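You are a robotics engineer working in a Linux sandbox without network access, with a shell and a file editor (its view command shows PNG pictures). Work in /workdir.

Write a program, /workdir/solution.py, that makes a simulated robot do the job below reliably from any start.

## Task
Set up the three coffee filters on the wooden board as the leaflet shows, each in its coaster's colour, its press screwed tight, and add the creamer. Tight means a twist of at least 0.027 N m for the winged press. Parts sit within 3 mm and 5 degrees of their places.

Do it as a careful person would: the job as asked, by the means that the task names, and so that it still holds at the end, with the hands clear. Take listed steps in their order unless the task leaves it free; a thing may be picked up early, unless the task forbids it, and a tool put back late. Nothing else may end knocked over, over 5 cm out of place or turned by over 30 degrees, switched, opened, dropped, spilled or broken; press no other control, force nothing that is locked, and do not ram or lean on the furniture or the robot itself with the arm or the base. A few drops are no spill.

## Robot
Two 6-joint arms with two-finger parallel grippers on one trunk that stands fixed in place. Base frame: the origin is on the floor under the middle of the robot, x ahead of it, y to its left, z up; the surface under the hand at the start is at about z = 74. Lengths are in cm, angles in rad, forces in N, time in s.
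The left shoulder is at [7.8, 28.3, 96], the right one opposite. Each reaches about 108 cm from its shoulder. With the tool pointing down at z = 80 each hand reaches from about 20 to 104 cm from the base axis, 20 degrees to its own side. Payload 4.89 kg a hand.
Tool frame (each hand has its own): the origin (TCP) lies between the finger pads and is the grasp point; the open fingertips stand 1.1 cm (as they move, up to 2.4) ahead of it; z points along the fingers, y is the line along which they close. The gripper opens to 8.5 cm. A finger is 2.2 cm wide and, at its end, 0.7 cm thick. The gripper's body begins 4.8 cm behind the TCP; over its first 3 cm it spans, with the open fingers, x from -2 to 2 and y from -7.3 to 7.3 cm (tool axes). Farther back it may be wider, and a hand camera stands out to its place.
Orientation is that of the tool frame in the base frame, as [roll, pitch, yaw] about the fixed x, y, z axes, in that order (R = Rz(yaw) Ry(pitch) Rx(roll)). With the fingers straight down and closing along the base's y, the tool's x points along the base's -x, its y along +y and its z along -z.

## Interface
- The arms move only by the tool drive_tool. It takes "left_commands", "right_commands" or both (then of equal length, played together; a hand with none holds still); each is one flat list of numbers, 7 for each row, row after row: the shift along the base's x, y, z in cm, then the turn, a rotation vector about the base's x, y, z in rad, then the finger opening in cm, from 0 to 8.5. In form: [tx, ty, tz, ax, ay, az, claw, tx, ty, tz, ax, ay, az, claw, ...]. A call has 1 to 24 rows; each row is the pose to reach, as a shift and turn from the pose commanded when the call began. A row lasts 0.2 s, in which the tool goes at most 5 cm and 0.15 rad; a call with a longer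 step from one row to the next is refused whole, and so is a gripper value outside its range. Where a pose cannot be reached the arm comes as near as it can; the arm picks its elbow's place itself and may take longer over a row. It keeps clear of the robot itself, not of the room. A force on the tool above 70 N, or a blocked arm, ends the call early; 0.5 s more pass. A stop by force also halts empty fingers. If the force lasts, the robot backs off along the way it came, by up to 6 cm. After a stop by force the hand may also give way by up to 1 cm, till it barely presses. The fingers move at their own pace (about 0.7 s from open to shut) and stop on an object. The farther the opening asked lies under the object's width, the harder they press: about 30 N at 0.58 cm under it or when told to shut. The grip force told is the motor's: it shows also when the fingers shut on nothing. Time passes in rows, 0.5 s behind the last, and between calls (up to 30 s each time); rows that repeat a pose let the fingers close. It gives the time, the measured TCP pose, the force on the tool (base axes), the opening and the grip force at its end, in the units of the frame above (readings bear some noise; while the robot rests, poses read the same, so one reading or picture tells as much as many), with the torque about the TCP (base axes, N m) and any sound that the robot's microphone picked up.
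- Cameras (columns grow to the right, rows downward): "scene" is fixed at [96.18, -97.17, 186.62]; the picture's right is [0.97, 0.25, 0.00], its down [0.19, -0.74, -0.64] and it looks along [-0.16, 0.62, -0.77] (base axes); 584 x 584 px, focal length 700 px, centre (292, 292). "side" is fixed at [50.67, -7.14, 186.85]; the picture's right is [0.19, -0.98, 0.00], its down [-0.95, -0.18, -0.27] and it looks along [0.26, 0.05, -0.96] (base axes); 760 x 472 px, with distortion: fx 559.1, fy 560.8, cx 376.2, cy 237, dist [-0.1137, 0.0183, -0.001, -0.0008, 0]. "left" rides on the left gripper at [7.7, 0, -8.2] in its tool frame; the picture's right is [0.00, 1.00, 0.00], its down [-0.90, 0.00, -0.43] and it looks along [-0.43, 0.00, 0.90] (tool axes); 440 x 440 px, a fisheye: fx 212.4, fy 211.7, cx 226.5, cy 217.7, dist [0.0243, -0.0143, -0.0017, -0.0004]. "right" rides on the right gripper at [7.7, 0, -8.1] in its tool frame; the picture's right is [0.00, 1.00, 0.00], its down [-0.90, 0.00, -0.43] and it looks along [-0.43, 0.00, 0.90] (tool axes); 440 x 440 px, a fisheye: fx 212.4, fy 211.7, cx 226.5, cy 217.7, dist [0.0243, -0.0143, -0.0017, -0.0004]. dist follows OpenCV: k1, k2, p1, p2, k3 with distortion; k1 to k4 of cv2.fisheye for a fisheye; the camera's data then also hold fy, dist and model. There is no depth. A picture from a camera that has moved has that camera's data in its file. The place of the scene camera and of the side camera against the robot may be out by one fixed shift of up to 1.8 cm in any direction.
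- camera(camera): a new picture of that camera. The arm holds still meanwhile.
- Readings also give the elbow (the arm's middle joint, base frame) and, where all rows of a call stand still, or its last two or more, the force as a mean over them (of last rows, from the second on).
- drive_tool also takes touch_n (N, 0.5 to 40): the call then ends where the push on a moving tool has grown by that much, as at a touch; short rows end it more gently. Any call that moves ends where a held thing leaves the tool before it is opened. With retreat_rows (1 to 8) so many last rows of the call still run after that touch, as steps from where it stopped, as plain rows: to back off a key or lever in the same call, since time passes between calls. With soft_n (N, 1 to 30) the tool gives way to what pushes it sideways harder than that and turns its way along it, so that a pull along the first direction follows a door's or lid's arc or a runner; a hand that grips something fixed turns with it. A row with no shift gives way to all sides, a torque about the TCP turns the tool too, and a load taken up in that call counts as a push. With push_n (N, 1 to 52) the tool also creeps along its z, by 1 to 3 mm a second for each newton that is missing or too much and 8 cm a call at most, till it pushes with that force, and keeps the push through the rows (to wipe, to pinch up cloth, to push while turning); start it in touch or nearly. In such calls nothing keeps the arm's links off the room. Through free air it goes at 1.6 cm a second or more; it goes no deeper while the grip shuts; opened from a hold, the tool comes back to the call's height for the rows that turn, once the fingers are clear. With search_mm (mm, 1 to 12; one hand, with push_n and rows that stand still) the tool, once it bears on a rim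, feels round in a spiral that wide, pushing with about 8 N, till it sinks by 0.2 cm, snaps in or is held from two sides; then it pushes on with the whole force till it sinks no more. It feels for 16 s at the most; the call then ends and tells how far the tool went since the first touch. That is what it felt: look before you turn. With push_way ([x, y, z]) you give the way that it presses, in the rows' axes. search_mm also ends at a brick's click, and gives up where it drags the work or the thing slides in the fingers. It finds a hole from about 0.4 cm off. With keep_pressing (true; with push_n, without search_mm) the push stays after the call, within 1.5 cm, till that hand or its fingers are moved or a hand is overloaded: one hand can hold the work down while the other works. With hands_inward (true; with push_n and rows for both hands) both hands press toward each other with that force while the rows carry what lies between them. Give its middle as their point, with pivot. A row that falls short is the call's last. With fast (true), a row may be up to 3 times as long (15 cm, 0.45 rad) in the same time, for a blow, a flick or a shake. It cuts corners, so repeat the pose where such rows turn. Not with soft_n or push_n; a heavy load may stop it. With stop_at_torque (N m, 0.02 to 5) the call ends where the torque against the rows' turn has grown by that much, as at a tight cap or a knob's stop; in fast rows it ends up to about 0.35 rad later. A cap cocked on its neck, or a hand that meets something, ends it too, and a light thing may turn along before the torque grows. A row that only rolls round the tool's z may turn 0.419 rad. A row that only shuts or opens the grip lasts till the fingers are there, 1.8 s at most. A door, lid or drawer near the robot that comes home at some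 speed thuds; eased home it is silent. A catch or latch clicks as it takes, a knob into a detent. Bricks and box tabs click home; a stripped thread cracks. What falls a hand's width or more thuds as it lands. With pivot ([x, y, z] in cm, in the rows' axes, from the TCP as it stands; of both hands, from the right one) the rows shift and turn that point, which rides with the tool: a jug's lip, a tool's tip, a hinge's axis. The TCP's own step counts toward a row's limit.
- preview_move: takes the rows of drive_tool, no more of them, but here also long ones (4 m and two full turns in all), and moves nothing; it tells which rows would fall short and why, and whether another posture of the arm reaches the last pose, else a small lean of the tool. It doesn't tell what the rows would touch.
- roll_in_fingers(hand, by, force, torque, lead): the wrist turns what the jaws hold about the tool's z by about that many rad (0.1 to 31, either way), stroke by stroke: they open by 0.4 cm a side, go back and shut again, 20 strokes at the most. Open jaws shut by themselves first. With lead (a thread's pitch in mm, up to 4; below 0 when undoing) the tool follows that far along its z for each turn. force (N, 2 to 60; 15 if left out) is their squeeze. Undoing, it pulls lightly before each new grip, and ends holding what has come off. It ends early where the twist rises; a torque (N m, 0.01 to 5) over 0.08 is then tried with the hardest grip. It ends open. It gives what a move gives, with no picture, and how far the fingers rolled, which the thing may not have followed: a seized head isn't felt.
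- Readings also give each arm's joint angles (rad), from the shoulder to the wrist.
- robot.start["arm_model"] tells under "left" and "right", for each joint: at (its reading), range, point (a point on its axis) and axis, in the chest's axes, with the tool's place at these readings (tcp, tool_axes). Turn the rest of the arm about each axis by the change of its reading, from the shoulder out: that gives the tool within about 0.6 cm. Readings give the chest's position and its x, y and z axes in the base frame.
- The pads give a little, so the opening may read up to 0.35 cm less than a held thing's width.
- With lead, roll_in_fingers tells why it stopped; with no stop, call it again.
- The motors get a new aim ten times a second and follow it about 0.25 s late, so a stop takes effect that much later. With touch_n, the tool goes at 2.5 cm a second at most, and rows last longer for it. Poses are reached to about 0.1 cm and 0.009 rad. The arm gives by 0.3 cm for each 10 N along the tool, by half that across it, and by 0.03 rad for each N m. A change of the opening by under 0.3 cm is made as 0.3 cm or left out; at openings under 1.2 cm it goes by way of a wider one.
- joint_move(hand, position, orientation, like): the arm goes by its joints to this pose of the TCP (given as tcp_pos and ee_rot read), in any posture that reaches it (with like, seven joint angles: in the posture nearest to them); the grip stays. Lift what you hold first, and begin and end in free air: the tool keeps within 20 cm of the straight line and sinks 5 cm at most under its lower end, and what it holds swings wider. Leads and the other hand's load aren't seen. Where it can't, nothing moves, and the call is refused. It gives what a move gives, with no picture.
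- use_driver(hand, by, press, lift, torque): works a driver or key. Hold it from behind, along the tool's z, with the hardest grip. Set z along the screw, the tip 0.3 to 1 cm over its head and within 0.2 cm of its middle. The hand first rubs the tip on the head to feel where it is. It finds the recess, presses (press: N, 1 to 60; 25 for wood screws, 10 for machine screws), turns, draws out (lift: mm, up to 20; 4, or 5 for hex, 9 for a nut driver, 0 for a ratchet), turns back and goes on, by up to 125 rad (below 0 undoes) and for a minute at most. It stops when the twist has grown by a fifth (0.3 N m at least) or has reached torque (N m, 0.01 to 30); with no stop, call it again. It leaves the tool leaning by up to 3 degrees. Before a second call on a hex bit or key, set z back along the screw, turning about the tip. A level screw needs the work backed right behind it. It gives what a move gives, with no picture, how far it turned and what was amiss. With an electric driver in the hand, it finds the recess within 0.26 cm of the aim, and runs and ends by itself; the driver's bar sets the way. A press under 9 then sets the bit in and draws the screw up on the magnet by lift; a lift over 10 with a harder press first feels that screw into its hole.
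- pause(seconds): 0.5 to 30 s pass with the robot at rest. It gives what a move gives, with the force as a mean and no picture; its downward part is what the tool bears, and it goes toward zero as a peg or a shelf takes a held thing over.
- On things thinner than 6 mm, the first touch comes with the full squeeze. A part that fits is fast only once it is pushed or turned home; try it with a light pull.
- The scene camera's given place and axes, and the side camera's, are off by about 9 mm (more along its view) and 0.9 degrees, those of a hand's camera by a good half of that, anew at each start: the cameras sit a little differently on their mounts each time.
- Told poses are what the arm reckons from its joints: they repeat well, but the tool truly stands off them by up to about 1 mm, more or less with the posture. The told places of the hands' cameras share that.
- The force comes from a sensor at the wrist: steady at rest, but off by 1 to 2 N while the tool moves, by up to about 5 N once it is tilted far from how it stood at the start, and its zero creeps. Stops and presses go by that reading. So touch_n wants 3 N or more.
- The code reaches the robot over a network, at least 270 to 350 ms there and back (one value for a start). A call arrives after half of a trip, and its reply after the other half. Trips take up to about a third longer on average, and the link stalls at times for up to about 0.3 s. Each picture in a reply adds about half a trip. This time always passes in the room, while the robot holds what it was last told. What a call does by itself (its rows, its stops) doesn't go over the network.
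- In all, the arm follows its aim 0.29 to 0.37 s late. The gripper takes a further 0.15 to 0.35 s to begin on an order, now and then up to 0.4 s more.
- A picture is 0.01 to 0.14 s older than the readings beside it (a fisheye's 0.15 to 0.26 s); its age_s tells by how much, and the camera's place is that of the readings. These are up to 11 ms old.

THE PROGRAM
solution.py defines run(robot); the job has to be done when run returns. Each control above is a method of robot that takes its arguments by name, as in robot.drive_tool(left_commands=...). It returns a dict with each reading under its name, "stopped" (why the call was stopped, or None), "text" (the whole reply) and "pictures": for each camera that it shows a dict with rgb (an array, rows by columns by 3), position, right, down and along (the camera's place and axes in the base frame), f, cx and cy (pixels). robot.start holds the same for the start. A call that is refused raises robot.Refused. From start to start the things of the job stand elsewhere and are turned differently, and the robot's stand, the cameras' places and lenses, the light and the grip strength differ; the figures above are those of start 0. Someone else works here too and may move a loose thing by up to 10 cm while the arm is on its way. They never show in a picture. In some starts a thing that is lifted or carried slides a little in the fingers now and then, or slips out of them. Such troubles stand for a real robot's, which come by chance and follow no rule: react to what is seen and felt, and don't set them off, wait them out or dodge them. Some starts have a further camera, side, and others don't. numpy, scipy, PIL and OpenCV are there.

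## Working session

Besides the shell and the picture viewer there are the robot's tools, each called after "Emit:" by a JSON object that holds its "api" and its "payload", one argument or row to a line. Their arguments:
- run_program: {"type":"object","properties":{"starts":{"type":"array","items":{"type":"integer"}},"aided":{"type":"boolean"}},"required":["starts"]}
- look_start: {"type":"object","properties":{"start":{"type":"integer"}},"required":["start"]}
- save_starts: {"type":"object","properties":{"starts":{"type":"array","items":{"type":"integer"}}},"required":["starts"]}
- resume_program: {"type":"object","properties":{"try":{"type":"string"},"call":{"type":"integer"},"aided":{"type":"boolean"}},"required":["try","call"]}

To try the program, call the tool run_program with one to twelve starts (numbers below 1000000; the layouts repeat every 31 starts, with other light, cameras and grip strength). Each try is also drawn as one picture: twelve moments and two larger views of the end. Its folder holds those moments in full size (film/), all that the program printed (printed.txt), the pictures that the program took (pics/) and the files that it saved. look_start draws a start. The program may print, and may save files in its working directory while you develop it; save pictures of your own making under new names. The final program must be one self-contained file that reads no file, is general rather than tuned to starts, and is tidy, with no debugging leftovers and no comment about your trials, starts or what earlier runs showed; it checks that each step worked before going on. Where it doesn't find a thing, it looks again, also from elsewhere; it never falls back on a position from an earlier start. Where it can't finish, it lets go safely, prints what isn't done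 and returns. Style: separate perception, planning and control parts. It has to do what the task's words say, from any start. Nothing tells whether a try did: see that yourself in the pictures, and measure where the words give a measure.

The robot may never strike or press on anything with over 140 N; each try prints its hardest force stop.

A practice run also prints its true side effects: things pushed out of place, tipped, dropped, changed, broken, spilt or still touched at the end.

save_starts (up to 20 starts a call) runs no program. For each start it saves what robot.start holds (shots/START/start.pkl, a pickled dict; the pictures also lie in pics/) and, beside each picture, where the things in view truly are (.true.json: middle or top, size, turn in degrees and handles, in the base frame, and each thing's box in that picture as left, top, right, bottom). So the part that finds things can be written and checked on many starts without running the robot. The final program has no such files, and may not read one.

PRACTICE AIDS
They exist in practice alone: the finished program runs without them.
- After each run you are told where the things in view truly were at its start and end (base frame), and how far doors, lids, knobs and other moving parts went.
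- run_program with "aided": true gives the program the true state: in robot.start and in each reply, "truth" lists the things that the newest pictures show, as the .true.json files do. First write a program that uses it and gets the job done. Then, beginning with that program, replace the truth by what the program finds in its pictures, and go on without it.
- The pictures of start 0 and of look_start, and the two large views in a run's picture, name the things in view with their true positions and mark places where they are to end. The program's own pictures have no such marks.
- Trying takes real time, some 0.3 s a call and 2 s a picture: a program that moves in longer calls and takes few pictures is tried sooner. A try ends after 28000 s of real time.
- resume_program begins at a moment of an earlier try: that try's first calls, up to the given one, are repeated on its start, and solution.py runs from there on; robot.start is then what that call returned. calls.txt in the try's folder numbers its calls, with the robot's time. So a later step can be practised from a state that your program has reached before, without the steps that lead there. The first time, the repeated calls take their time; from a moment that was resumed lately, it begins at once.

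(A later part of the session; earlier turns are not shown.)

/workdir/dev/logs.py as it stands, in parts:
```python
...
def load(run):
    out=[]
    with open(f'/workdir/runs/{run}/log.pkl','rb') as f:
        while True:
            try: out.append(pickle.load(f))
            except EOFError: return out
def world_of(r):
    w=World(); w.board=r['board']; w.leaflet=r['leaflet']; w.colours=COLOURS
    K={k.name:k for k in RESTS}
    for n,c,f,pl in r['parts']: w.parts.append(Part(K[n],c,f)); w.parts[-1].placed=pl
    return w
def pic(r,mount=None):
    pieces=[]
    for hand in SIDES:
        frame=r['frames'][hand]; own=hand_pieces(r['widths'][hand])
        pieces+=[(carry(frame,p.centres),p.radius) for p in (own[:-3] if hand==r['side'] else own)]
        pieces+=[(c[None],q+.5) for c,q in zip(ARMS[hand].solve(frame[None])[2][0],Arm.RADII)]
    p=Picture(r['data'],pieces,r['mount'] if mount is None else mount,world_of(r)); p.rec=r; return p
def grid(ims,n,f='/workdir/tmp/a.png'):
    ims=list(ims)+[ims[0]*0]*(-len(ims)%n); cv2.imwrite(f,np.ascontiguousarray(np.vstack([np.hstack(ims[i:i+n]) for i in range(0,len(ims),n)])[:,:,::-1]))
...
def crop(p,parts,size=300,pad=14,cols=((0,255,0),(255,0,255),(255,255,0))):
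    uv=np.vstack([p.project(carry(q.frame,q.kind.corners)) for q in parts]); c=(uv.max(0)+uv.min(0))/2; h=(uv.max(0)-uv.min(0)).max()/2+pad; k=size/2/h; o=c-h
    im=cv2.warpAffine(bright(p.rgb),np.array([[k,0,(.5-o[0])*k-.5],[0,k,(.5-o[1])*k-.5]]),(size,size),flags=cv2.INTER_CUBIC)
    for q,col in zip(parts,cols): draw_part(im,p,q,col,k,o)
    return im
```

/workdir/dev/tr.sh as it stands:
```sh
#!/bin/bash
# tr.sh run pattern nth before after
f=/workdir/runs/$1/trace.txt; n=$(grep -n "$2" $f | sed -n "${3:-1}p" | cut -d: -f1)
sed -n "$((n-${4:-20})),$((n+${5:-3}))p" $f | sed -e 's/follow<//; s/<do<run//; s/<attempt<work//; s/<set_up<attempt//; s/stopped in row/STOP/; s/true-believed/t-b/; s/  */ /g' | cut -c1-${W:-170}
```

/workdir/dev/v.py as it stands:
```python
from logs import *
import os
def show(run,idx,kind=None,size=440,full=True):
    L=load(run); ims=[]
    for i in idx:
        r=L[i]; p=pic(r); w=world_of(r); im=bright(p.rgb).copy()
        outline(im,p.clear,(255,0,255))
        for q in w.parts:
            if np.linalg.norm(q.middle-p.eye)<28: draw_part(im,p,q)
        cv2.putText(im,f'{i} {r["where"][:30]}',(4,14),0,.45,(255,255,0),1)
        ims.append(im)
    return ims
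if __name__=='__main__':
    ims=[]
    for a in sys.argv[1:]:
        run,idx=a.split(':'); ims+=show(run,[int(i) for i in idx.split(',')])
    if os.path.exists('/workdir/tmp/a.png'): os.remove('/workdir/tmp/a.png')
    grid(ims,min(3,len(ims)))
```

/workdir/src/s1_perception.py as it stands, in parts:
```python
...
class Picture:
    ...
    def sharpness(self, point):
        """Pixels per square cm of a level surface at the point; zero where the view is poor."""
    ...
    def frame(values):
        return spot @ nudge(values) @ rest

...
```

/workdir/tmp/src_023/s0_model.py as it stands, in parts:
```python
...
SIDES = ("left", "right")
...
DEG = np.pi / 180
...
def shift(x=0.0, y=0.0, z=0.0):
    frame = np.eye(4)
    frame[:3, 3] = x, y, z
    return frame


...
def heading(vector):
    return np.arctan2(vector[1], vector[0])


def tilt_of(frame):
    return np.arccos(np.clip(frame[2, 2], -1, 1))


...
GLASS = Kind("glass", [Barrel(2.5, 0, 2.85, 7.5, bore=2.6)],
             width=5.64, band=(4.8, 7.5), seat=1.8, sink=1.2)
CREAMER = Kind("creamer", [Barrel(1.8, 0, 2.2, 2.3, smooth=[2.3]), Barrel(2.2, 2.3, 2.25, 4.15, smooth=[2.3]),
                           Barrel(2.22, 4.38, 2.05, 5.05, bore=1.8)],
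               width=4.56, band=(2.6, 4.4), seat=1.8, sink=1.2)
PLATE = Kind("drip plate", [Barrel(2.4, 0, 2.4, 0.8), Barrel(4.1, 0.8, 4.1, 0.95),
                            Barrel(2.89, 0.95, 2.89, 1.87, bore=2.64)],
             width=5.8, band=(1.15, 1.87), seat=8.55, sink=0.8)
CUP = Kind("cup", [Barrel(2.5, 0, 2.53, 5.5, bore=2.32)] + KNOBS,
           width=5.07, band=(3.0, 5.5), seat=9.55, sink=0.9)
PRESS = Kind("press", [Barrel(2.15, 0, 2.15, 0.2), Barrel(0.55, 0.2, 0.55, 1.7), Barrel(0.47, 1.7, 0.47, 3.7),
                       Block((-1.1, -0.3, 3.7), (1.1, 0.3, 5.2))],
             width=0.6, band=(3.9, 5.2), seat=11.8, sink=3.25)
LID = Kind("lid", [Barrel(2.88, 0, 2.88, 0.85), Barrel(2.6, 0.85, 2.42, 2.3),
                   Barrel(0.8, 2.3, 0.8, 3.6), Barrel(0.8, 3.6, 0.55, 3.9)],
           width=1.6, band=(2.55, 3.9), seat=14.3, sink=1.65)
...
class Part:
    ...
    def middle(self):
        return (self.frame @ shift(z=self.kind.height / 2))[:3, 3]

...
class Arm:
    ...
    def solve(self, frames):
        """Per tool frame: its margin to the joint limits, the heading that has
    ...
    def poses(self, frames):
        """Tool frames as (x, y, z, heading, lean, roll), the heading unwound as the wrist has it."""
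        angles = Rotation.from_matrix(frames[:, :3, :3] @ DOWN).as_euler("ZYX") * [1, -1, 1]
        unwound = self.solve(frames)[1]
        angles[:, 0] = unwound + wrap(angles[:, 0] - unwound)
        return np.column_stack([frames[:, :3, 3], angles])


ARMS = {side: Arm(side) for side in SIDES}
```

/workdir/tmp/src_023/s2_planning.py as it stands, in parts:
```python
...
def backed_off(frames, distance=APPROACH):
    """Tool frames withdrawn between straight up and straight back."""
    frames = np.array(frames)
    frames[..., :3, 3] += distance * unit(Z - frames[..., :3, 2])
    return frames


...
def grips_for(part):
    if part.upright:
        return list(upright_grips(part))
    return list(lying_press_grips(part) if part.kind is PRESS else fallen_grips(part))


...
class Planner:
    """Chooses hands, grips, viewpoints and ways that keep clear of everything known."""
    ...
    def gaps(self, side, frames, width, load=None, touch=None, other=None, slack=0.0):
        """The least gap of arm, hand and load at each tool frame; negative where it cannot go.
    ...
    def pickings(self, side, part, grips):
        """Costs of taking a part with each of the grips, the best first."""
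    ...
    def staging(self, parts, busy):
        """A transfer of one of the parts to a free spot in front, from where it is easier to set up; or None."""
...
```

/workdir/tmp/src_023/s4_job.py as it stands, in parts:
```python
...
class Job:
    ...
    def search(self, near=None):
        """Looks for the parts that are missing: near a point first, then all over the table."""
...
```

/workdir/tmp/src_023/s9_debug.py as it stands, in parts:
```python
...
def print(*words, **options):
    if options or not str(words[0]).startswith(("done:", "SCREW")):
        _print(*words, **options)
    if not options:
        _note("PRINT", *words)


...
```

```bash
cd /workdir && W=200 dev/tr.sh 024_start27 "done: the creamer" 1 28 1; grep "creamer" runs/024_start27/trace.txt | tail -3 | cut -c1-200; grep -h "TRUTH stack creamer" runs/02[34]*/trace.txt | awk 'NR%2==1' | cut -c1-170
```

```text
[ 75 163.0] LOOK 26 left set_up<do
[ 75 163.0] STACK 1 glass {'loose': True} [-0.03 -0.04 -0.06] support 0.71
[ 75 163.0] TRUTH stack glass t-b [-0.06 0.02 0.11] true [73.0, -5.1, 79.6] tilt 0 / 0.2 yaw -118.0 / -30
[ 75 163.0] PRINT done: the glass of the gold filter
[ 76 167.9] L 14 [95.19 26.96 85.96] [44. 15. 0.] w 7.04 7.05 0.1 F [ 0.3 -0.6 0.1] Tz 0.01 go<pick<fetch
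[ 77 167.9] LOOK 27 left pick<fetch
[ 77 167.9] TRUTH regrip creamer t-b [-0.11 0.11 -0.03] true [96.0, 27.9, 76.5] tilt 0 / 0.0 yaw 14.0 / 0
[ 78 169.9] L 1 [95.19 26.93 85.97] [45. 15. 0.] w 6.56 6.52 0.0 F [ 0.7 -0.3 0.7] Tz 0.01 open_to<pick<fetch<set_up
[ 79 171.7] L 4 [95.53 27.08 83.95] [45. 15. -0.] w 6.56 6.52 0.1 F [0.7 0.1 0.5] Tz 0.01 shift_to<pick<fetch
[ 80 175.1] L 12 {'touch_n': 4.0} [95.9 27.63 79.05] [45. 15. -0.] w 6.56 6.52 0.0 F [ 0.4 -0.1 0.5] Tz 0.01 feel_to<pick<fetch<set_up
[ 81 175.1] LOOK 28 left pick<fetch
[ 81 175.1] TRUTH regrip creamer t-b [-0.04 0.11 -0.03] true [96.0, 27.9, 76.5] tilt 0 / 0.0 yaw 14.0 / 0
[ 82 177.9] L 1 [95.88 27.62 79.05] [45. 15. -0.] w 3.76 4.52 25.8 F [-0.1 0. 0.3] Tz -0.01 open_to<close_on<pick<fetch
[ 83 180.1] L 6 [95.83 27.65 82.25] [45. 15. -0.] w 3.76 4.52 25.6 F [ 0.6 0. -0.8] Tz -0.01 shift_to<pick<fetch
[ 84 184.6] L 17 [85.43 0.58 85.94] [-8. 15. 0.] w 3.76 4.52 25.1 F [ 0.5 0. -0.6] Tz -0.03 go<aim<bring
[ 85 188.8] L 14 [ 74.91 -26.41 86.55] [-60. 15. -0.] w 3.76 4.52 24.8 F [ 0. 0.4 -0.8] Tz -0.03 go<aim<bring
[ 86 188.8] LOOK 29 left aim<bring
[ 86 188.8] LOAD moved [ 0.06 0.03 -0.05] [ 0. 1. -0.]
[ 86 188.8] TRUTH load creamer t-b [-0.04 -0.13 -0.06] true [75.0, -26.7, 84.0] tilt 0 / 1.1 yaw -91.0 / -105
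[ 86 188.8] STACK 1 coaster {} [ 0.02 0.1 -0.03] support 0.85
[ 87 193.3] L 13 [ 72.95 -22.84 85.07] [-60. 16. -0.] w 3.76 4.52 25.2 F [-0.7 -0.1 -0.3] Tz 0.03 go<bring<set_up
[ 88 195.4] L 6 {'touch_n': 3.0} [ 72.91 -22.84 82.64] [-60. 16. -0.] w 3.76 4.52 25.3 F [-0.4 -0.5 0.3] Tz 0.01 feel_to<<genexpr><bring<set_up
[ 89 197.8] L 15 {'touch_n': 3.0} [ 72.94 -22.84 81.53] [-60. 16. -0.] w 3.76 4.52 25.1 F [-0.3 0.2 1.1] Tz -0.01 STOP 8 (left hand): feel_to<<genexpr><bring<set_up
[ 90 199.3] L 1 [ 72.94 -22.84 81.53] [-60. 16. -0.] w 5.92 5.97 0.1 F [-0.7 -0.1 0.7] Tz 0.01 open_to<release
[ 91 201.7] L 7 [ 72.51 -22.11 87.45] [-60. 16. -0.] w 5.92 5.97 0.0 F [-0.7 0.2 -0.8] Tz -0.01 shift_to<release<set_up
[ 92 201.7] LOOK 30 left set_up<do
[ 92 201.7] STACK 1 creamer {'loose': True} [-0.32 0.09 0.07] support 0.48
[ 92 201.7] TRUTH stack creamer t-b [-0.01 0.1 0.21] true [72.9, -22.9, 78.6] tilt 11 / 3.8 yaw -91.0 / -105
[ 92 201.7] PRINT done: the creamer
[ 93 204.2] L 1 [ 72.5 -22.11 87.43] [-60. 16. -0.] w 7.64 7.64 0.1 F [-0.6 -0.2 -0.3] Tz 0.0 open_to<pick<fetch<set_up
[  92   201.7] PRINT done: the creamer
[ 639  1383.5]    STACK 3 creamer {'loose': True} [-0.31  0.02 -0.  ] support 0.63
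[ 639  1383.5]    TRUTH stack creamer true-believed [0.13 0.09 0.28] true [72.9, -22.9, 78.6] tilt 11 / 0.8 yaw -91.0 / -105
[  92   206.2]    TRUTH stack creamer true-believed [-0.15 -0.01 -0.06] true [73.0, -13.1, 78.3] tilt 0 / 1.3 yaw 10.0 / 60
[ 111   253.5]    TRUTH stack creamer true-believed [-0.05 -0.04 -0.13] true [73.0, -18.1, 78.3] tilt 0 / 0.9 yaw -94.0 / -120
[  92   209.6]    TRUTH stack creamer true-believed [-0.07  0.01 -0.  ] true [73.0, -13.1, 78.3] tilt 0 / 0.7 yaw 39.0 / 15
[  92   201.4]    TRUTH stack creamer true-believed [ 0.04 -0.01 -0.04] true [73.0, -13.1, 78.3] tilt 0 / 3.0 yaw 79.0 / -60
[ 129   294.9]    TRUTH stack creamer true-believed [ 0.04  0.04 -0.09] true [73.0, -28.0, 78.3] tilt 0 / 0.7 yaw -12.0 / -60
[  92   207.3]    TRUTH stack creamer true-believed [ 0.03 -0.09 -0.12] true [73.0, -28.0, 78.3] tilt 0 / 1.3 yaw -73.0 / -105
[ 129   289.0]    TRUTH stack creamer true-believed [ 0.22 -0.08 -0.15] true [78.1, -18.0, 78.3] tilt 0 / 1.2 yaw -51.0 / -120
[  93   214.0]    TRUTH stack creamer true-believed [ 0.13 -0.13 -0.15] true [78.0, -28.1, 78.3] tilt 0 / 0.7 yaw 160.0 / -105
[  92   211.0]    TRUTH stack creamer true-believed [-0.07  0.05  0.01] true [73.0, -13.0, 78.3] tilt 0 / 0.7 yaw -147.0 / 75
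[  92   207.5]    TRUTH stack creamer true-believed [-0.06  0.02 -0.02] true [73.0, -13.1, 78.3] tilt 0 / 0.8 yaw -21.0 / -105
[  92   199.3]    TRUTH stack creamer true-believed [ 0.15 -0.14 -0.1 ] true [73.0, -23.0, 78.3] tilt 0 / 1.6 yaw 135.0 / -105
[  93   207.9]    TRUTH stack creamer true-believed [ 0.04 -0.22 -0.15] true [73.0, -18.1, 78.3] tilt 0 / 1.6 yaw -14.0 / -45
[  93   206.6]    TRUTH stack creamer true-believed [-0.07 -0.04 -0.08] true [73.0, -18.0, 78.3] tilt 0 / 1.0 yaw -15.0 / -75
[  93   213.2]    TRUTH stack creamer true-believed [ 0.11 -0.   -0.18] true [73.0, -23.1, 78.3] tilt 0 / 1.4 yaw -61.0 / -60
[  94   205.4]    TRUTH stack creamer true-believed [ 0.1   0.12 -0.12] true [78.0, -23.1, 78.3] tilt 0 / 1.4 yaw 114.0 / -45
[ 110   249.0]    TRUTH stack creamer true-believed [-0.02  0.01 -0.08] true [73.0, -23.1, 78.3] tilt 0 / 0.6 yaw -15.0 / -120
[ 111   250.6]    TRUTH stack creamer true-believed [ 0.12  0.03 -0.19] true [73.0, -28.1, 78.3] tilt 0 / 1.3 yaw 48.0 / -45
[  93   203.0]    TRUTH stack creamer true-believed [-0.02 -0.13 -0.06] true [78.0, -23.1, 78.3] tilt 0 / 1.2 yaw 127.0 / -60
[  92   201.7]    TRUTH stack creamer true-believed [-0.01  0.1   0.21] true [72.9, -22.9, 78.6] tilt 11 / 3.8 yaw -91.0 / -105
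[  93   211.8]    TRUTH stack creamer true-believed [ 0.01 -0.2  -0.1 ] true [73.0, -23.0, 78.3] tilt 0 / 1.0 yaw 175.0 / -135
```

```bash
cd /workdir && cat > dev/shorts.py <<'EOF'
import re,sys,glob
from logs import *
K={'glass':GLASS,'creamer':CREAMER,'plate':PLATE,'cup':CUP,'press':PRESS,'lid':LID}
res={}
for f in sorted(glob.glob('/workdir/runs/%s_*/trace.txt'%sys.argv[1])):
    kind=None; hover=None
    for l in open(f):
        m=re.search(r'TRUTH load (?:\w+ )?(?:drip )?(glass|creamer|plate|cup|press|lid) true-believed \[(.*?)\]',l)
        if m: kind=m.group(1); err=[float(v) for v in m.group(2).split()]
        z=re.search(r'\[ *([-\d.]+) +([-\d.]+) +([-\d.]+) *\] \[',l[14:])
        if 'go<bring<set_up' in l: hover=float(z.group(3))
        if 'stopped in' in l and 'bring<set_up' in l and kind:
            k=K[kind]; res.setdefault(kind,[]).append(float(z.group(3))-(hover-k.sink-k.sag-0.6)+err[2])
for k,v in res.items(): print(k,np.sort(v))
EOF
cd dev && python3 shorts.py "02[34]" && python3 - <<'EOF'
from logs import *
L=load('024_start27'); ims=[]
for i in (28,29,30):
    r=L[i]; p=pic(r); w=world_of(r); c=[q for q in w.parts if q.kind is CREAMER][0]
    if r['load'] is not None: c.frame=r['frames'][r['side']]@r['load'][1]
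    ims.append(crop(p,[c],400,cols=()))
for r in L[-3:]:
    pass
for r in L[-12:]:
    p=pic(r); w=world_of(r); c=[q for q in w.parts if q.kind is CREAMER][0]
    if p.sharpness(c.middle)>55 and len(ims)<6: ims.append(crop(p,[c],400,cols=())); print(r['index'])
grid(ims,3)
EOF
```

```text
glass [-0.13 -0.1  -0.09 -0.08 -0.07 -0.06 -0.06 -0.05 -0.05 -0.04 -0.04 -0.04 -0.03 -0.03 -0.03 -0.03 -0.03 -0.02 -0.02 -0.02 -0.02 -0.01 -0.01 -0.01 -0.01 -0.   -0.   -0.    0.    0.    0.01  0.01  0.02
  0.02  0.02  0.02  0.03  0.03  0.03  0.03  0.04  0.04  0.04  0.04  0.04  0.05  0.05  0.05  0.06  0.06  0.06  0.07  0.07  0.08  0.08  0.09  0.1   0.11  0.12]
creamer [-0.06 -0.04 -0.03 -0.01 -0.01 -0.    0.    0.01  0.01  0.01  0.02  0.02  0.03  0.03  0.03  0.05  0.06  0.21  0.59  0.6   0.65  0.66  0.67  0.86  1.04  1.08  1.09  1.09  1.12  1.12  1.12  1.13  1.15
  1.15  1.17  1.17  1.17  1.21  1.21  1.21  1.22]
plate [-0.01 -0.01 -0.01  0.01  0.01  0.02  0.02  0.02  0.02  0.03  0.03  0.04  0.04  0.04  0.04  0.05  0.05  0.06  0.06  0.06  0.06  0.06  0.06  0.07  0.07  0.07  0.07  0.07  0.07  0.07  0.08  0.08  0.08
  0.08  0.08  0.09  0.09  0.09  0.09  0.09  0.09  0.09  0.1   0.1   0.11  0.11  0.11  0.11  0.11  0.11  0.12  0.12  0.12  0.13  0.13  0.13  0.15  0.16  0.17]
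cup [-0.09 -0.07 -0.07 -0.06 -0.05 -0.04 -0.04 -0.04 -0.02 -0.02 -0.02 -0.01 -0.01 -0.01 -0.01 -0.01 -0.01 -0.   -0.   -0.    0.    0.    0.01  0.01  0.01  0.01  0.01  0.02  0.02  0.02  0.02  0.02  0.02
  0.02  0.02  0.02  0.03  0.03  0.03  0.03  0.04  0.04  0.04  0.05  0.05  0.05  0.06  0.06  0.06  0.06  0.06  0.07  0.08  0.08  0.08  0.1   0.11  0.18  0.52  0.54  0.61  0.62  0.64  0.66  0.69  0.93
  0.95  1.26]
press [-0.83 -0.8  -0.79 -0.79 -0.79 -0.79 -0.78 -0.78 -0.78 -0.77 -0.77 -0.77 -0.76 -0.76 -0.76 -0.76 -0.76 -0.75 -0.75 -0.74 -0.74 -0.74 -0.74 -0.73 -0.73 -0.73 -0.73 -0.72 -0.72 -0.71 -0.71 -0.71 -0.7
 -0.7  -0.7  -0.69 -0.69 -0.68 -0.68 -0.67 -0.67 -0.67 -0.67 -0.67 -0.66 -0.66 -0.63 -0.52 -0.08 -0.07 -0.07 -0.03 -0.02 -0.01 -0.    0.04  0.07  3.17  3.21  3.27  3.27]
lid [-0.05 -0.02 -0.02 -0.02 -0.01 -0.01 -0.01 -0.01 -0.01 -0.    0.    0.    0.01  0.01  0.01  0.02  0.02  0.02  0.03  0.03  0.03  0.04  0.04  0.04  0.04  0.05  0.05  0.06  0.06  0.07  0.07  0.07  0.08
  0.08  0.09  0.09  0.09  0.09  0.09  0.09  0.09  0.1   0.1   0.1   0.11  0.11  0.12  0.12  0.12  0.12  0.12  0.13  0.13  0.13  0.15  0.18  0.27  0.35  0.38  0.39  0.41  0.52]
140
141
142
```

View /workdir/tmp/a.png

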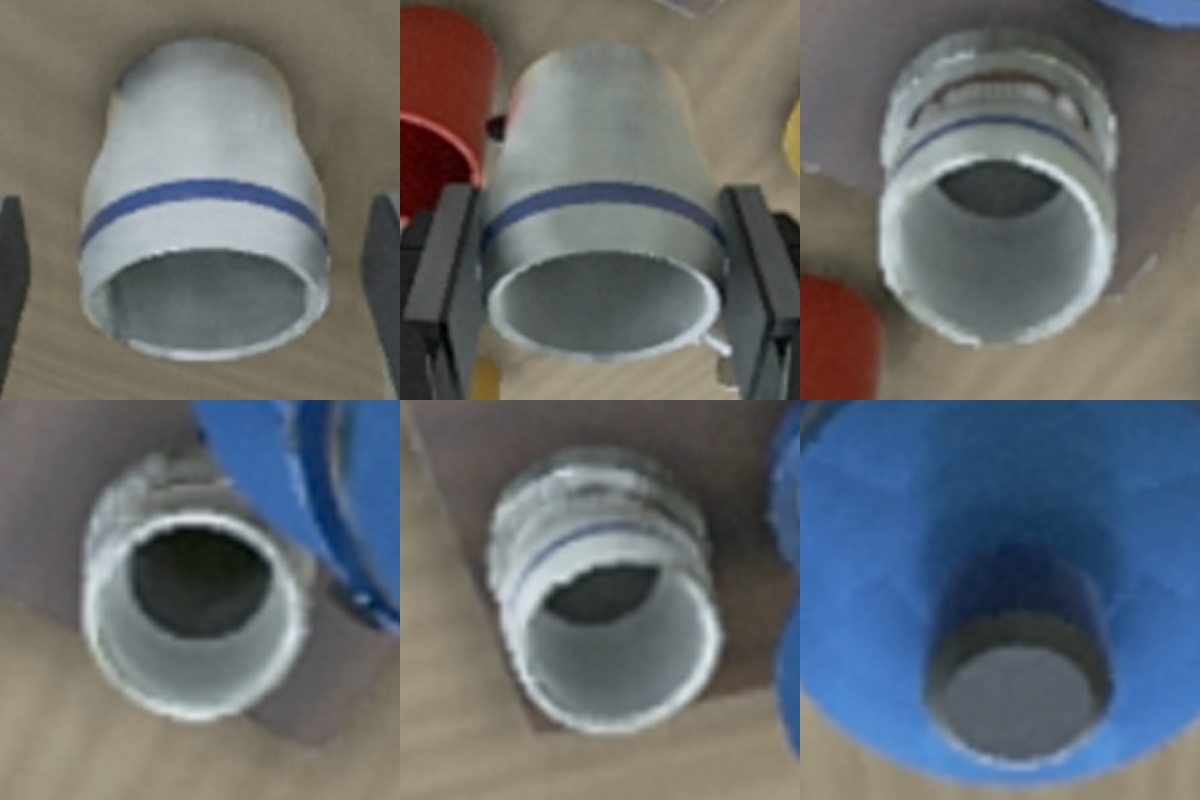

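```bash
cd /workdir/dev && cat > t_why.py <<'EOF'
from logs import *
def why(w,part,busy='left'):
    pl=Planner(w); grips=grips_for(part); print(part,part.middle,'tilt',tilt_of(part.frame)/DEG,'bearing',part.bearing/DEG,len(grips),'grips')
    for side in SIDES:
        op=pl.pickings(side,part,grips)
        ps=[ARMS[side].poses(g.frame[None])[0] for c,g in op]
        print(side,len(op),[(round(c,1),g.width,(p[3:]/DEG).round().tolist()) for (c,g),p in list(zip(op,ps))[:8]])
        m=ARMS[side].solve(np.array([g.frame for g in grips]))[0]; print('  reachable',(m>0).sum())
    t=pl.staging([part],busy); print('staging',t and (t.side,t.grip.width,t.cost))
    return pl,grips
if __name__=='__main__':
    r=load(sys.argv[1])[int(sys.argv[2])]; w=world_of(r); print('leaflet',w.leaflet[:2,3],heading(w.leaflet[:,0])/DEG)
    for p in w.parts:
        if p.lying and not p.placed: why(w,p)
EOF
python3 t_why.py 024_start18 38; python3 t_why.py 024_start23 -1; cd ..; for n in 1 2 3; do W=190 dev/tr.sh 024_start23 "slipped" $n 7 0; echo; done
```

```text
leaflet [98.63 -2.6 ] -7.670035718202961
press [60.53 -4.4  75.63] tilt 101.50000073742473 bearing -89.05987578993243 138 grips
left 63 [(np.float64(2.1), 0.6, [-89.0, -14.0, 0.0]), (np.float64(2.1), 0.6, [91.0, 14.0, -0.0]), (np.float64(2.9), 0.96, [-89.0, -32.0, -15.0]), (np.float64(2.9), 0.96, [91.0, 32.0, 15.0]), (np.float64(3.0), 0.96, [-89.0, -32.0, 0.0]), (np.float64(3.1), 0.96, [91.0, 32.0, -0.0]), (np.float64(3.4), 5.2, [1.0, -0.0, 12.0]), (np.float64(3.6), 4.3, [-89.0, -2.0, 0.0])]
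  reachable 120
right 68 [(np.float64(2.1), 0.6, [-89.0, -14.0, 0.0]), (np.float64(2.1), 0.6, [91.0, 14.0, -0.0]), (np.float64(2.9), 0.96, [-89.0, -32.0, -15.0]), (np.float64(2.9), 0.96, [-89.0, -32.0, 15.0]), (np.float64(2.9), 0.96, [91.0, 32.0, 15.0]), (np.float64(2.9), 0.96, [91.0, 32.0, -15.0]), (np.float64(3.0), 0.96, [-89.0, -32.0, 0.0]), (np.float64(3.1), 0.96, [91.0, 32.0, -0.0])]
  reachable 134
staging ('left', 0.6, np.float64(2.4196877759018185))
press [ 81.43 -41.34  75.63] tilt 101.50000025284474 bearing -19.06152014702682 138 grips
left 0 []
  reachable 0
right 30 [(np.float64(3.6), 4.3, [-19.0, -2.0, -15.0]), (np.float64(3.6), 4.3, [-19.0, 8.0, 0.0]), (np.float64(3.8), 4.3, [-19.0, 8.0, -15.0]), (np.float64(4.0), 4.3, [-19.0, 18.0, 0.0]), (np.float64(4.0), 5.2, [73.0, -10.0, 12.0]), (np.float64(4.0), 0.96, [-19.0, -22.0, -15.0]), (np.float64(4.1), 5.2, [-107.0, 10.0, -12.0]), (np.float64(4.1), 4.3, [-19.0, 18.0, -15.0])]
  reachable 80
staging ('right', 4.3, np.float64(4.772388748197988))
press [ 53.12 -12.92  75.63] tilt 101.50000007385498 bearing -147.4576820439068 138 grips
left 43 [(np.float64(1.0), 0.6, [-147.0, -48.0, -0.0]), (np.float64(1.1), 0.6, [-147.0, -54.0, -0.0]), (np.float64(3.4), 4.3, [33.0, 2.0, -0.0]), (np.float64(3.5), 0.96, [33.0, 42.0, -15.0]), (np.float64(3.5), 4.3, [33.0, -18.0, 0.0]), (np.float64(3.5), 4.3, [33.0, -8.0, 0.0]), (np.float64(3.7), 4.3, [33.0, 2.0, -15.0]), (np.float64(3.7), 4.3, [33.0, -28.0, 0.0])]
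  reachable 131
right 78 [(np.float64(0.2), 0.6, [33.0, 38.0, 0.0]), (np.float64(0.2), 0.6, [33.0, 27.0, 0.0]), (np.float64(0.4), 0.6, [33.0, 14.0, 0.0]), (np.float64(1.2), 0.6, [33.0, 42.0, 0.0]), (np.float64(1.3), 0.6, [-147.0, -38.0, -0.0]), (np.float64(1.3), 0.6, [-147.0, -42.0, -0.0]), (np.float64(1.4), 0.6, [-147.0, -48.0, -0.0]), (np.float64(1.4), 0.6, [-147.0, -27.0, -0.0])]
  reachable 116
staging ('right', 0.6, np.float64(2.0452229553371772))
glass [93.58 21.03 76.67] tilt 87.29999843043382 bearing -93.6821388132323 32 grips
left 0 []
  reachable 22
right 0 []
  reachable 0
staging None
leaflet [105.4   -4.72] -6.98812558243947
press [112.45 -35.21  75.63] tilt 101.5000004066632 bearing -70.08319220286512 138 grips
left 0 []
  reachable 0
right 0 []
  reachable 1
staging None
[ 324 711.6] R 4 [ 57.76 -32.9 81.53] [-83. 37. -0.] w 2.6 2.6 0.1 F [0.1 0.9 0.2] Tz -0.02 shift_to<pick<make_room
[ 325 714.7] R 11 {'touch_n': 4.0} [ 57.93 -34.45 76.82] [-83. 38. 0.] w 2.6 2.6 0.0 F [0.1 0.9 0.3] Tz -0.01 feel_to<pick<make_room<fetch
[ 326 714.7] LOOK 76 right pick<make_room<fetch<set_up
[ 326 714.7] TRUTH regrip press t-b [ 0.04 0.33 -0.03] true [58.4, -37.8, 75.6] tilt 102 / 101.5 yaw 97.0 / -84
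[ 327 716.8] R 3 {'touch_n': 4.0} [ 57.98 -34.68 76.88] [-85. 37. 0.] w 2.6 2.6 0.0 F [ 0.1 1. -0.3] Tz -0.03 feel_to<pick<make_room<fetch
[ 328 718.9] R 1 [ 57.98 -34.64 76.96] [-85. 37. 0.] w 0.0 0.59 24.5 F [-0.9 0.8 2.7] Tz 0.0 open_to<close_on<pick<make_room
[ 329 720.9] R 6 [ 57.95 -34.63 79.88] [-85. 37. 0.] w 0.0 0.0 20.8 F [ 0.3 0.5 -0.5] Tz -0.05 STOP 6 (right hand): shift_to<pick<make_room
[ 329 720.9] PRINT trouble with the press of the gold filter: it slipped out of the fingers

[ 346 765.7] R 4 [ 57.75 -33.18 81.62] [-85. 37. -0.] w 2.6 2.57 0.0 F [-0.3 0.9 0. ] Tz 0.02 shift_to<pick<make_room
[ 347 769.1] R 12 {'touch_n': 4.0} [ 57.92 -34.73 76.85] [-84. 38. 0.] w 2.6 2.57 0.2 F [0.1 1.2 0.5] Tz -0.01 feel_to<pick<make_room<fetch
[ 348 769.1] LOOK 83 right pick<make_room<fetch<set_up
[ 348 769.1] TRUTH regrip press t-b [ 0.02 0.2 -0.03] true [58.3, -38.1, 75.6] tilt 102 / 101.5 yaw 95.0 / -85
[ 349 771.4] R 1 [ 57.9 -34.73 76.85] [-84. 38. 0.] w 0.0 0.59 24.6 F [0.1 0.9 0.2] Tz -0.02 open_to<close_on<pick<make_room
[ 350 773.5] R 6 [ 57.9 -34.73 79.84] [-84. 38. 0.] w 0.0 0.59 24.6 F [-0.1 0.9 -0.6] Tz -0.02 shift_to<pick<make_room
[ 351 777.7] R 16 [ 57.91 -30.34 83.75] [-86. -9. 1.] w 0.0 0.0 21.1 F [-0.2 -1.5 -0.5] Tz -0.02 STOP 14 (right hand) go<aim<bring
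[ 351 777.7] PRINT trouble with the press of the gold filter: it slipped out of the fingers

[ 916 1955.4] R 4 [63.85 -5.14 84.03] [-0. -0. 0.] w 3.6 3.55 0.1 F [-0.3 -0.3 -0.5] Tz -0.02 shift_to<pick<make_room
[ 917 1958.7] R 12 {'touch_n': 4.0} [63.93 -5.26 79.01] [-0. 0. -0.] w 3.6 3.55 0.0 F [-0.2 -0.4 -0.2] Tz 0.0 feel_to<pick<make_room<fetch
[ 918 1958.7] LOOK 196 right pick<make_room<fetch<set_up
[ 918 1958.7] TRUTH regrip gold lid t-b [ 0.08 -0. -0.05] true [64.0, -5.2, 75.9] tilt 0 / 0.0 yaw -90.0 / 0
[ 919 1961.0] R 1 [63.92 -5.26 79.03] [-0. 0. -0.] w 0.8 1.6 22.9 F [-0.3 -0.3 0. ] Tz 0.0 open_to<close_on<pick<make_room
[ 920 1963.2] R 6 [63.89 -5.27 81.99] [-0. 0. -0.] w 0.8 1.6 23.3 F [-0.4 -0.4 -1.2] Tz -0.02 shift_to<pick<make_room
[ 921 1966.9] R 13 [63.92 -5.16 81.02] [-0. 0. -0.] w 0.8 0.71 0.1 F [-0.2 -0.1 -0.2] Tz 0.0 STOP 13 (right hand) go<aim<bring
[ 921 1966.9] PRINT trouble with the press of the blue filter: it slipped out of the fingers
```

```bash
cd /workdir/dev && cat > /tmp/why2.py <<'EOF'
import sys; sys.path.insert(0,'/workdir/dev')
from t_why import *
L=load('024_start18')
for idx in (38,-20):
  r=L[idx]; w=world_of(r); g=[p for p in w.parts if p.kind is GLASS and p.lying][0]
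  print([(str(p),p.middle[:2].round().tolist()) for p in w.parts if np.linalg.norm(p.middle-g.middle)<22],g.bearing/DEG)
  pl=Planner(w); grips=grips_for(g); F=np.array([q.frame for q in grips]); P=ARMS['left'].poses(F)
  a=pl.gaps('left',F,7.64,None,(g,)); b=pl.gaps('left',backed_off(F),7.64,None,(g,))
  parts=w.parts; w.parts=[g]; c=pl.gaps('left',F,7.64,None,(g,)); w.leaflet=shift(x=30)@w.leaflet; d=pl.gaps('left',F,7.64,None,(g,))
  if idx<0: print(np.column_stack([P[:,:3],P[:,3:]/DEG,a,b,c,d]))
EOF
python3 /tmp/why2.py; python3 v.py 024_start18:33,35,37
```

```text
[('red drip plate', [88.0, 1.0]), ('blue drip plate', [89.0, 14.0]), ('glass', [73.0, 15.0]), ('glass', [94.0, 21.0])] -93.6821388132323
[('glass', [73.0, 15.0]), ('glass', [94.0, 21.0])] -93.6821388132323
[[ 93.37  17.74  77.15  86.32  52.3    0.   -10.   -10.   -10.   -10.  ]
 [ 93.37  17.74  77.15 -93.68 -52.3    0.   -10.   -10.   -10.   -10.  ]
 [ 93.37  17.79  77.15  86.32  45.3   -0.   -10.   -10.   -10.   -10.  ]
 [ 93.37  17.79  77.15 -93.68 -45.3    0.   -10.   -10.   -10.   -10.  ]
 [ 93.38  17.86  77.11  86.32  38.3    0.   -10.   -10.   -10.   -10.  ]
 [ 93.38  17.86  77.11 -93.68 -38.3    0.   -10.   -10.   -10.   -10.  ]
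 [ 93.38  17.97  77.07  86.32  31.3    0.   -10.   -10.   -10.   -10.  ]
 [ 93.38  17.97  77.07 -93.68 -31.3    0.   -10.   -10.   -10.   -10.  ]
 [ 93.39  18.11  77.04  86.32  24.3    0.   -10.   -10.   -10.   -10.  ]
 [ 93.39  18.11  77.04 -93.68 -24.3    0.   -10.   -10.   -10.   -10.  ]
 [ 93.4   18.28  77.    86.32  17.3    0.     0.04 -10.     0.04   0.04]
 [ 93.4   18.28  77.   -93.68 -17.3    0.     0.04 -10.     0.04   0.04]
 [ 93.42  18.57  76.93  86.32   7.3    0.    -0.3    6.06  -0.3   -0.3 ]
 [ 93.42  18.57  76.93 -93.68  -7.3    0.    -0.3    6.06  -0.3   -0.3 ]
 [ 93.44  18.89  76.9   86.32  -2.7    0.    -0.55   6.18  -0.55  -0.55]
 [ 93.44  18.89  76.9  -93.68   2.7    0.    -0.55   6.18  -0.55  -0.55]
 [ 93.8   24.42  76.88 -93.68  57.7    0.    -2.25  -4.25  -2.25  -2.25]
 [ 93.8   24.42  76.88  86.32 -57.7   -0.    -1.28  -4.25  -1.28  -1.28]
 [ 93.8   24.37  76.89 -93.68  50.7    0.    -0.63  -2.3   -0.63  -0.63]
 [ 93.8   24.37  76.89  86.32 -50.7   -0.     0.31  -2.3    0.31   0.31]
 [ 93.79  24.28  76.86 -93.68  43.7    0.     0.95  -0.11   0.95   0.95]
 [ 93.79  24.28  76.86  86.32 -43.7   -0.     0.97  -0.11   0.97   0.97]
 [ 93.78  24.16  76.85 -93.68  36.7    0.     0.65   2.31   0.65   0.65]
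 [ 93.78  24.16  76.85  86.32 -36.7   -0.     0.65   2.31   0.65   0.65]
 [ 93.77  24.01  76.84 -93.68  29.7    0.     0.35   4.95   0.35   0.35]
 [ 93.77  24.01  76.84  86.32 -29.7   -0.     0.35   4.95   0.35   0.35]
 [ 93.76  23.83  76.82 -93.68  22.7    0.     0.06   7.79   0.06   0.06]
 [ 93.76  23.83  76.82  86.32 -22.7   -0.     0.06   7.79   0.06   0.06]
 [ 93.74  23.53  76.77 -93.68  12.7    0.    -0.31   7.55  -0.31  -0.31]
 [ 93.74  23.53  76.77  86.32 -12.7   -0.    -0.31   7.55  -0.31  -0.31]
 [ 93.72  23.18  76.78 -93.68   2.7   -0.    -0.56   7.09  -0.56  -0.56]
 [ 93.72  23.18  76.78  86.32  -2.7   -0.    -0.56   7.09  -0.56  -0.56]]
```

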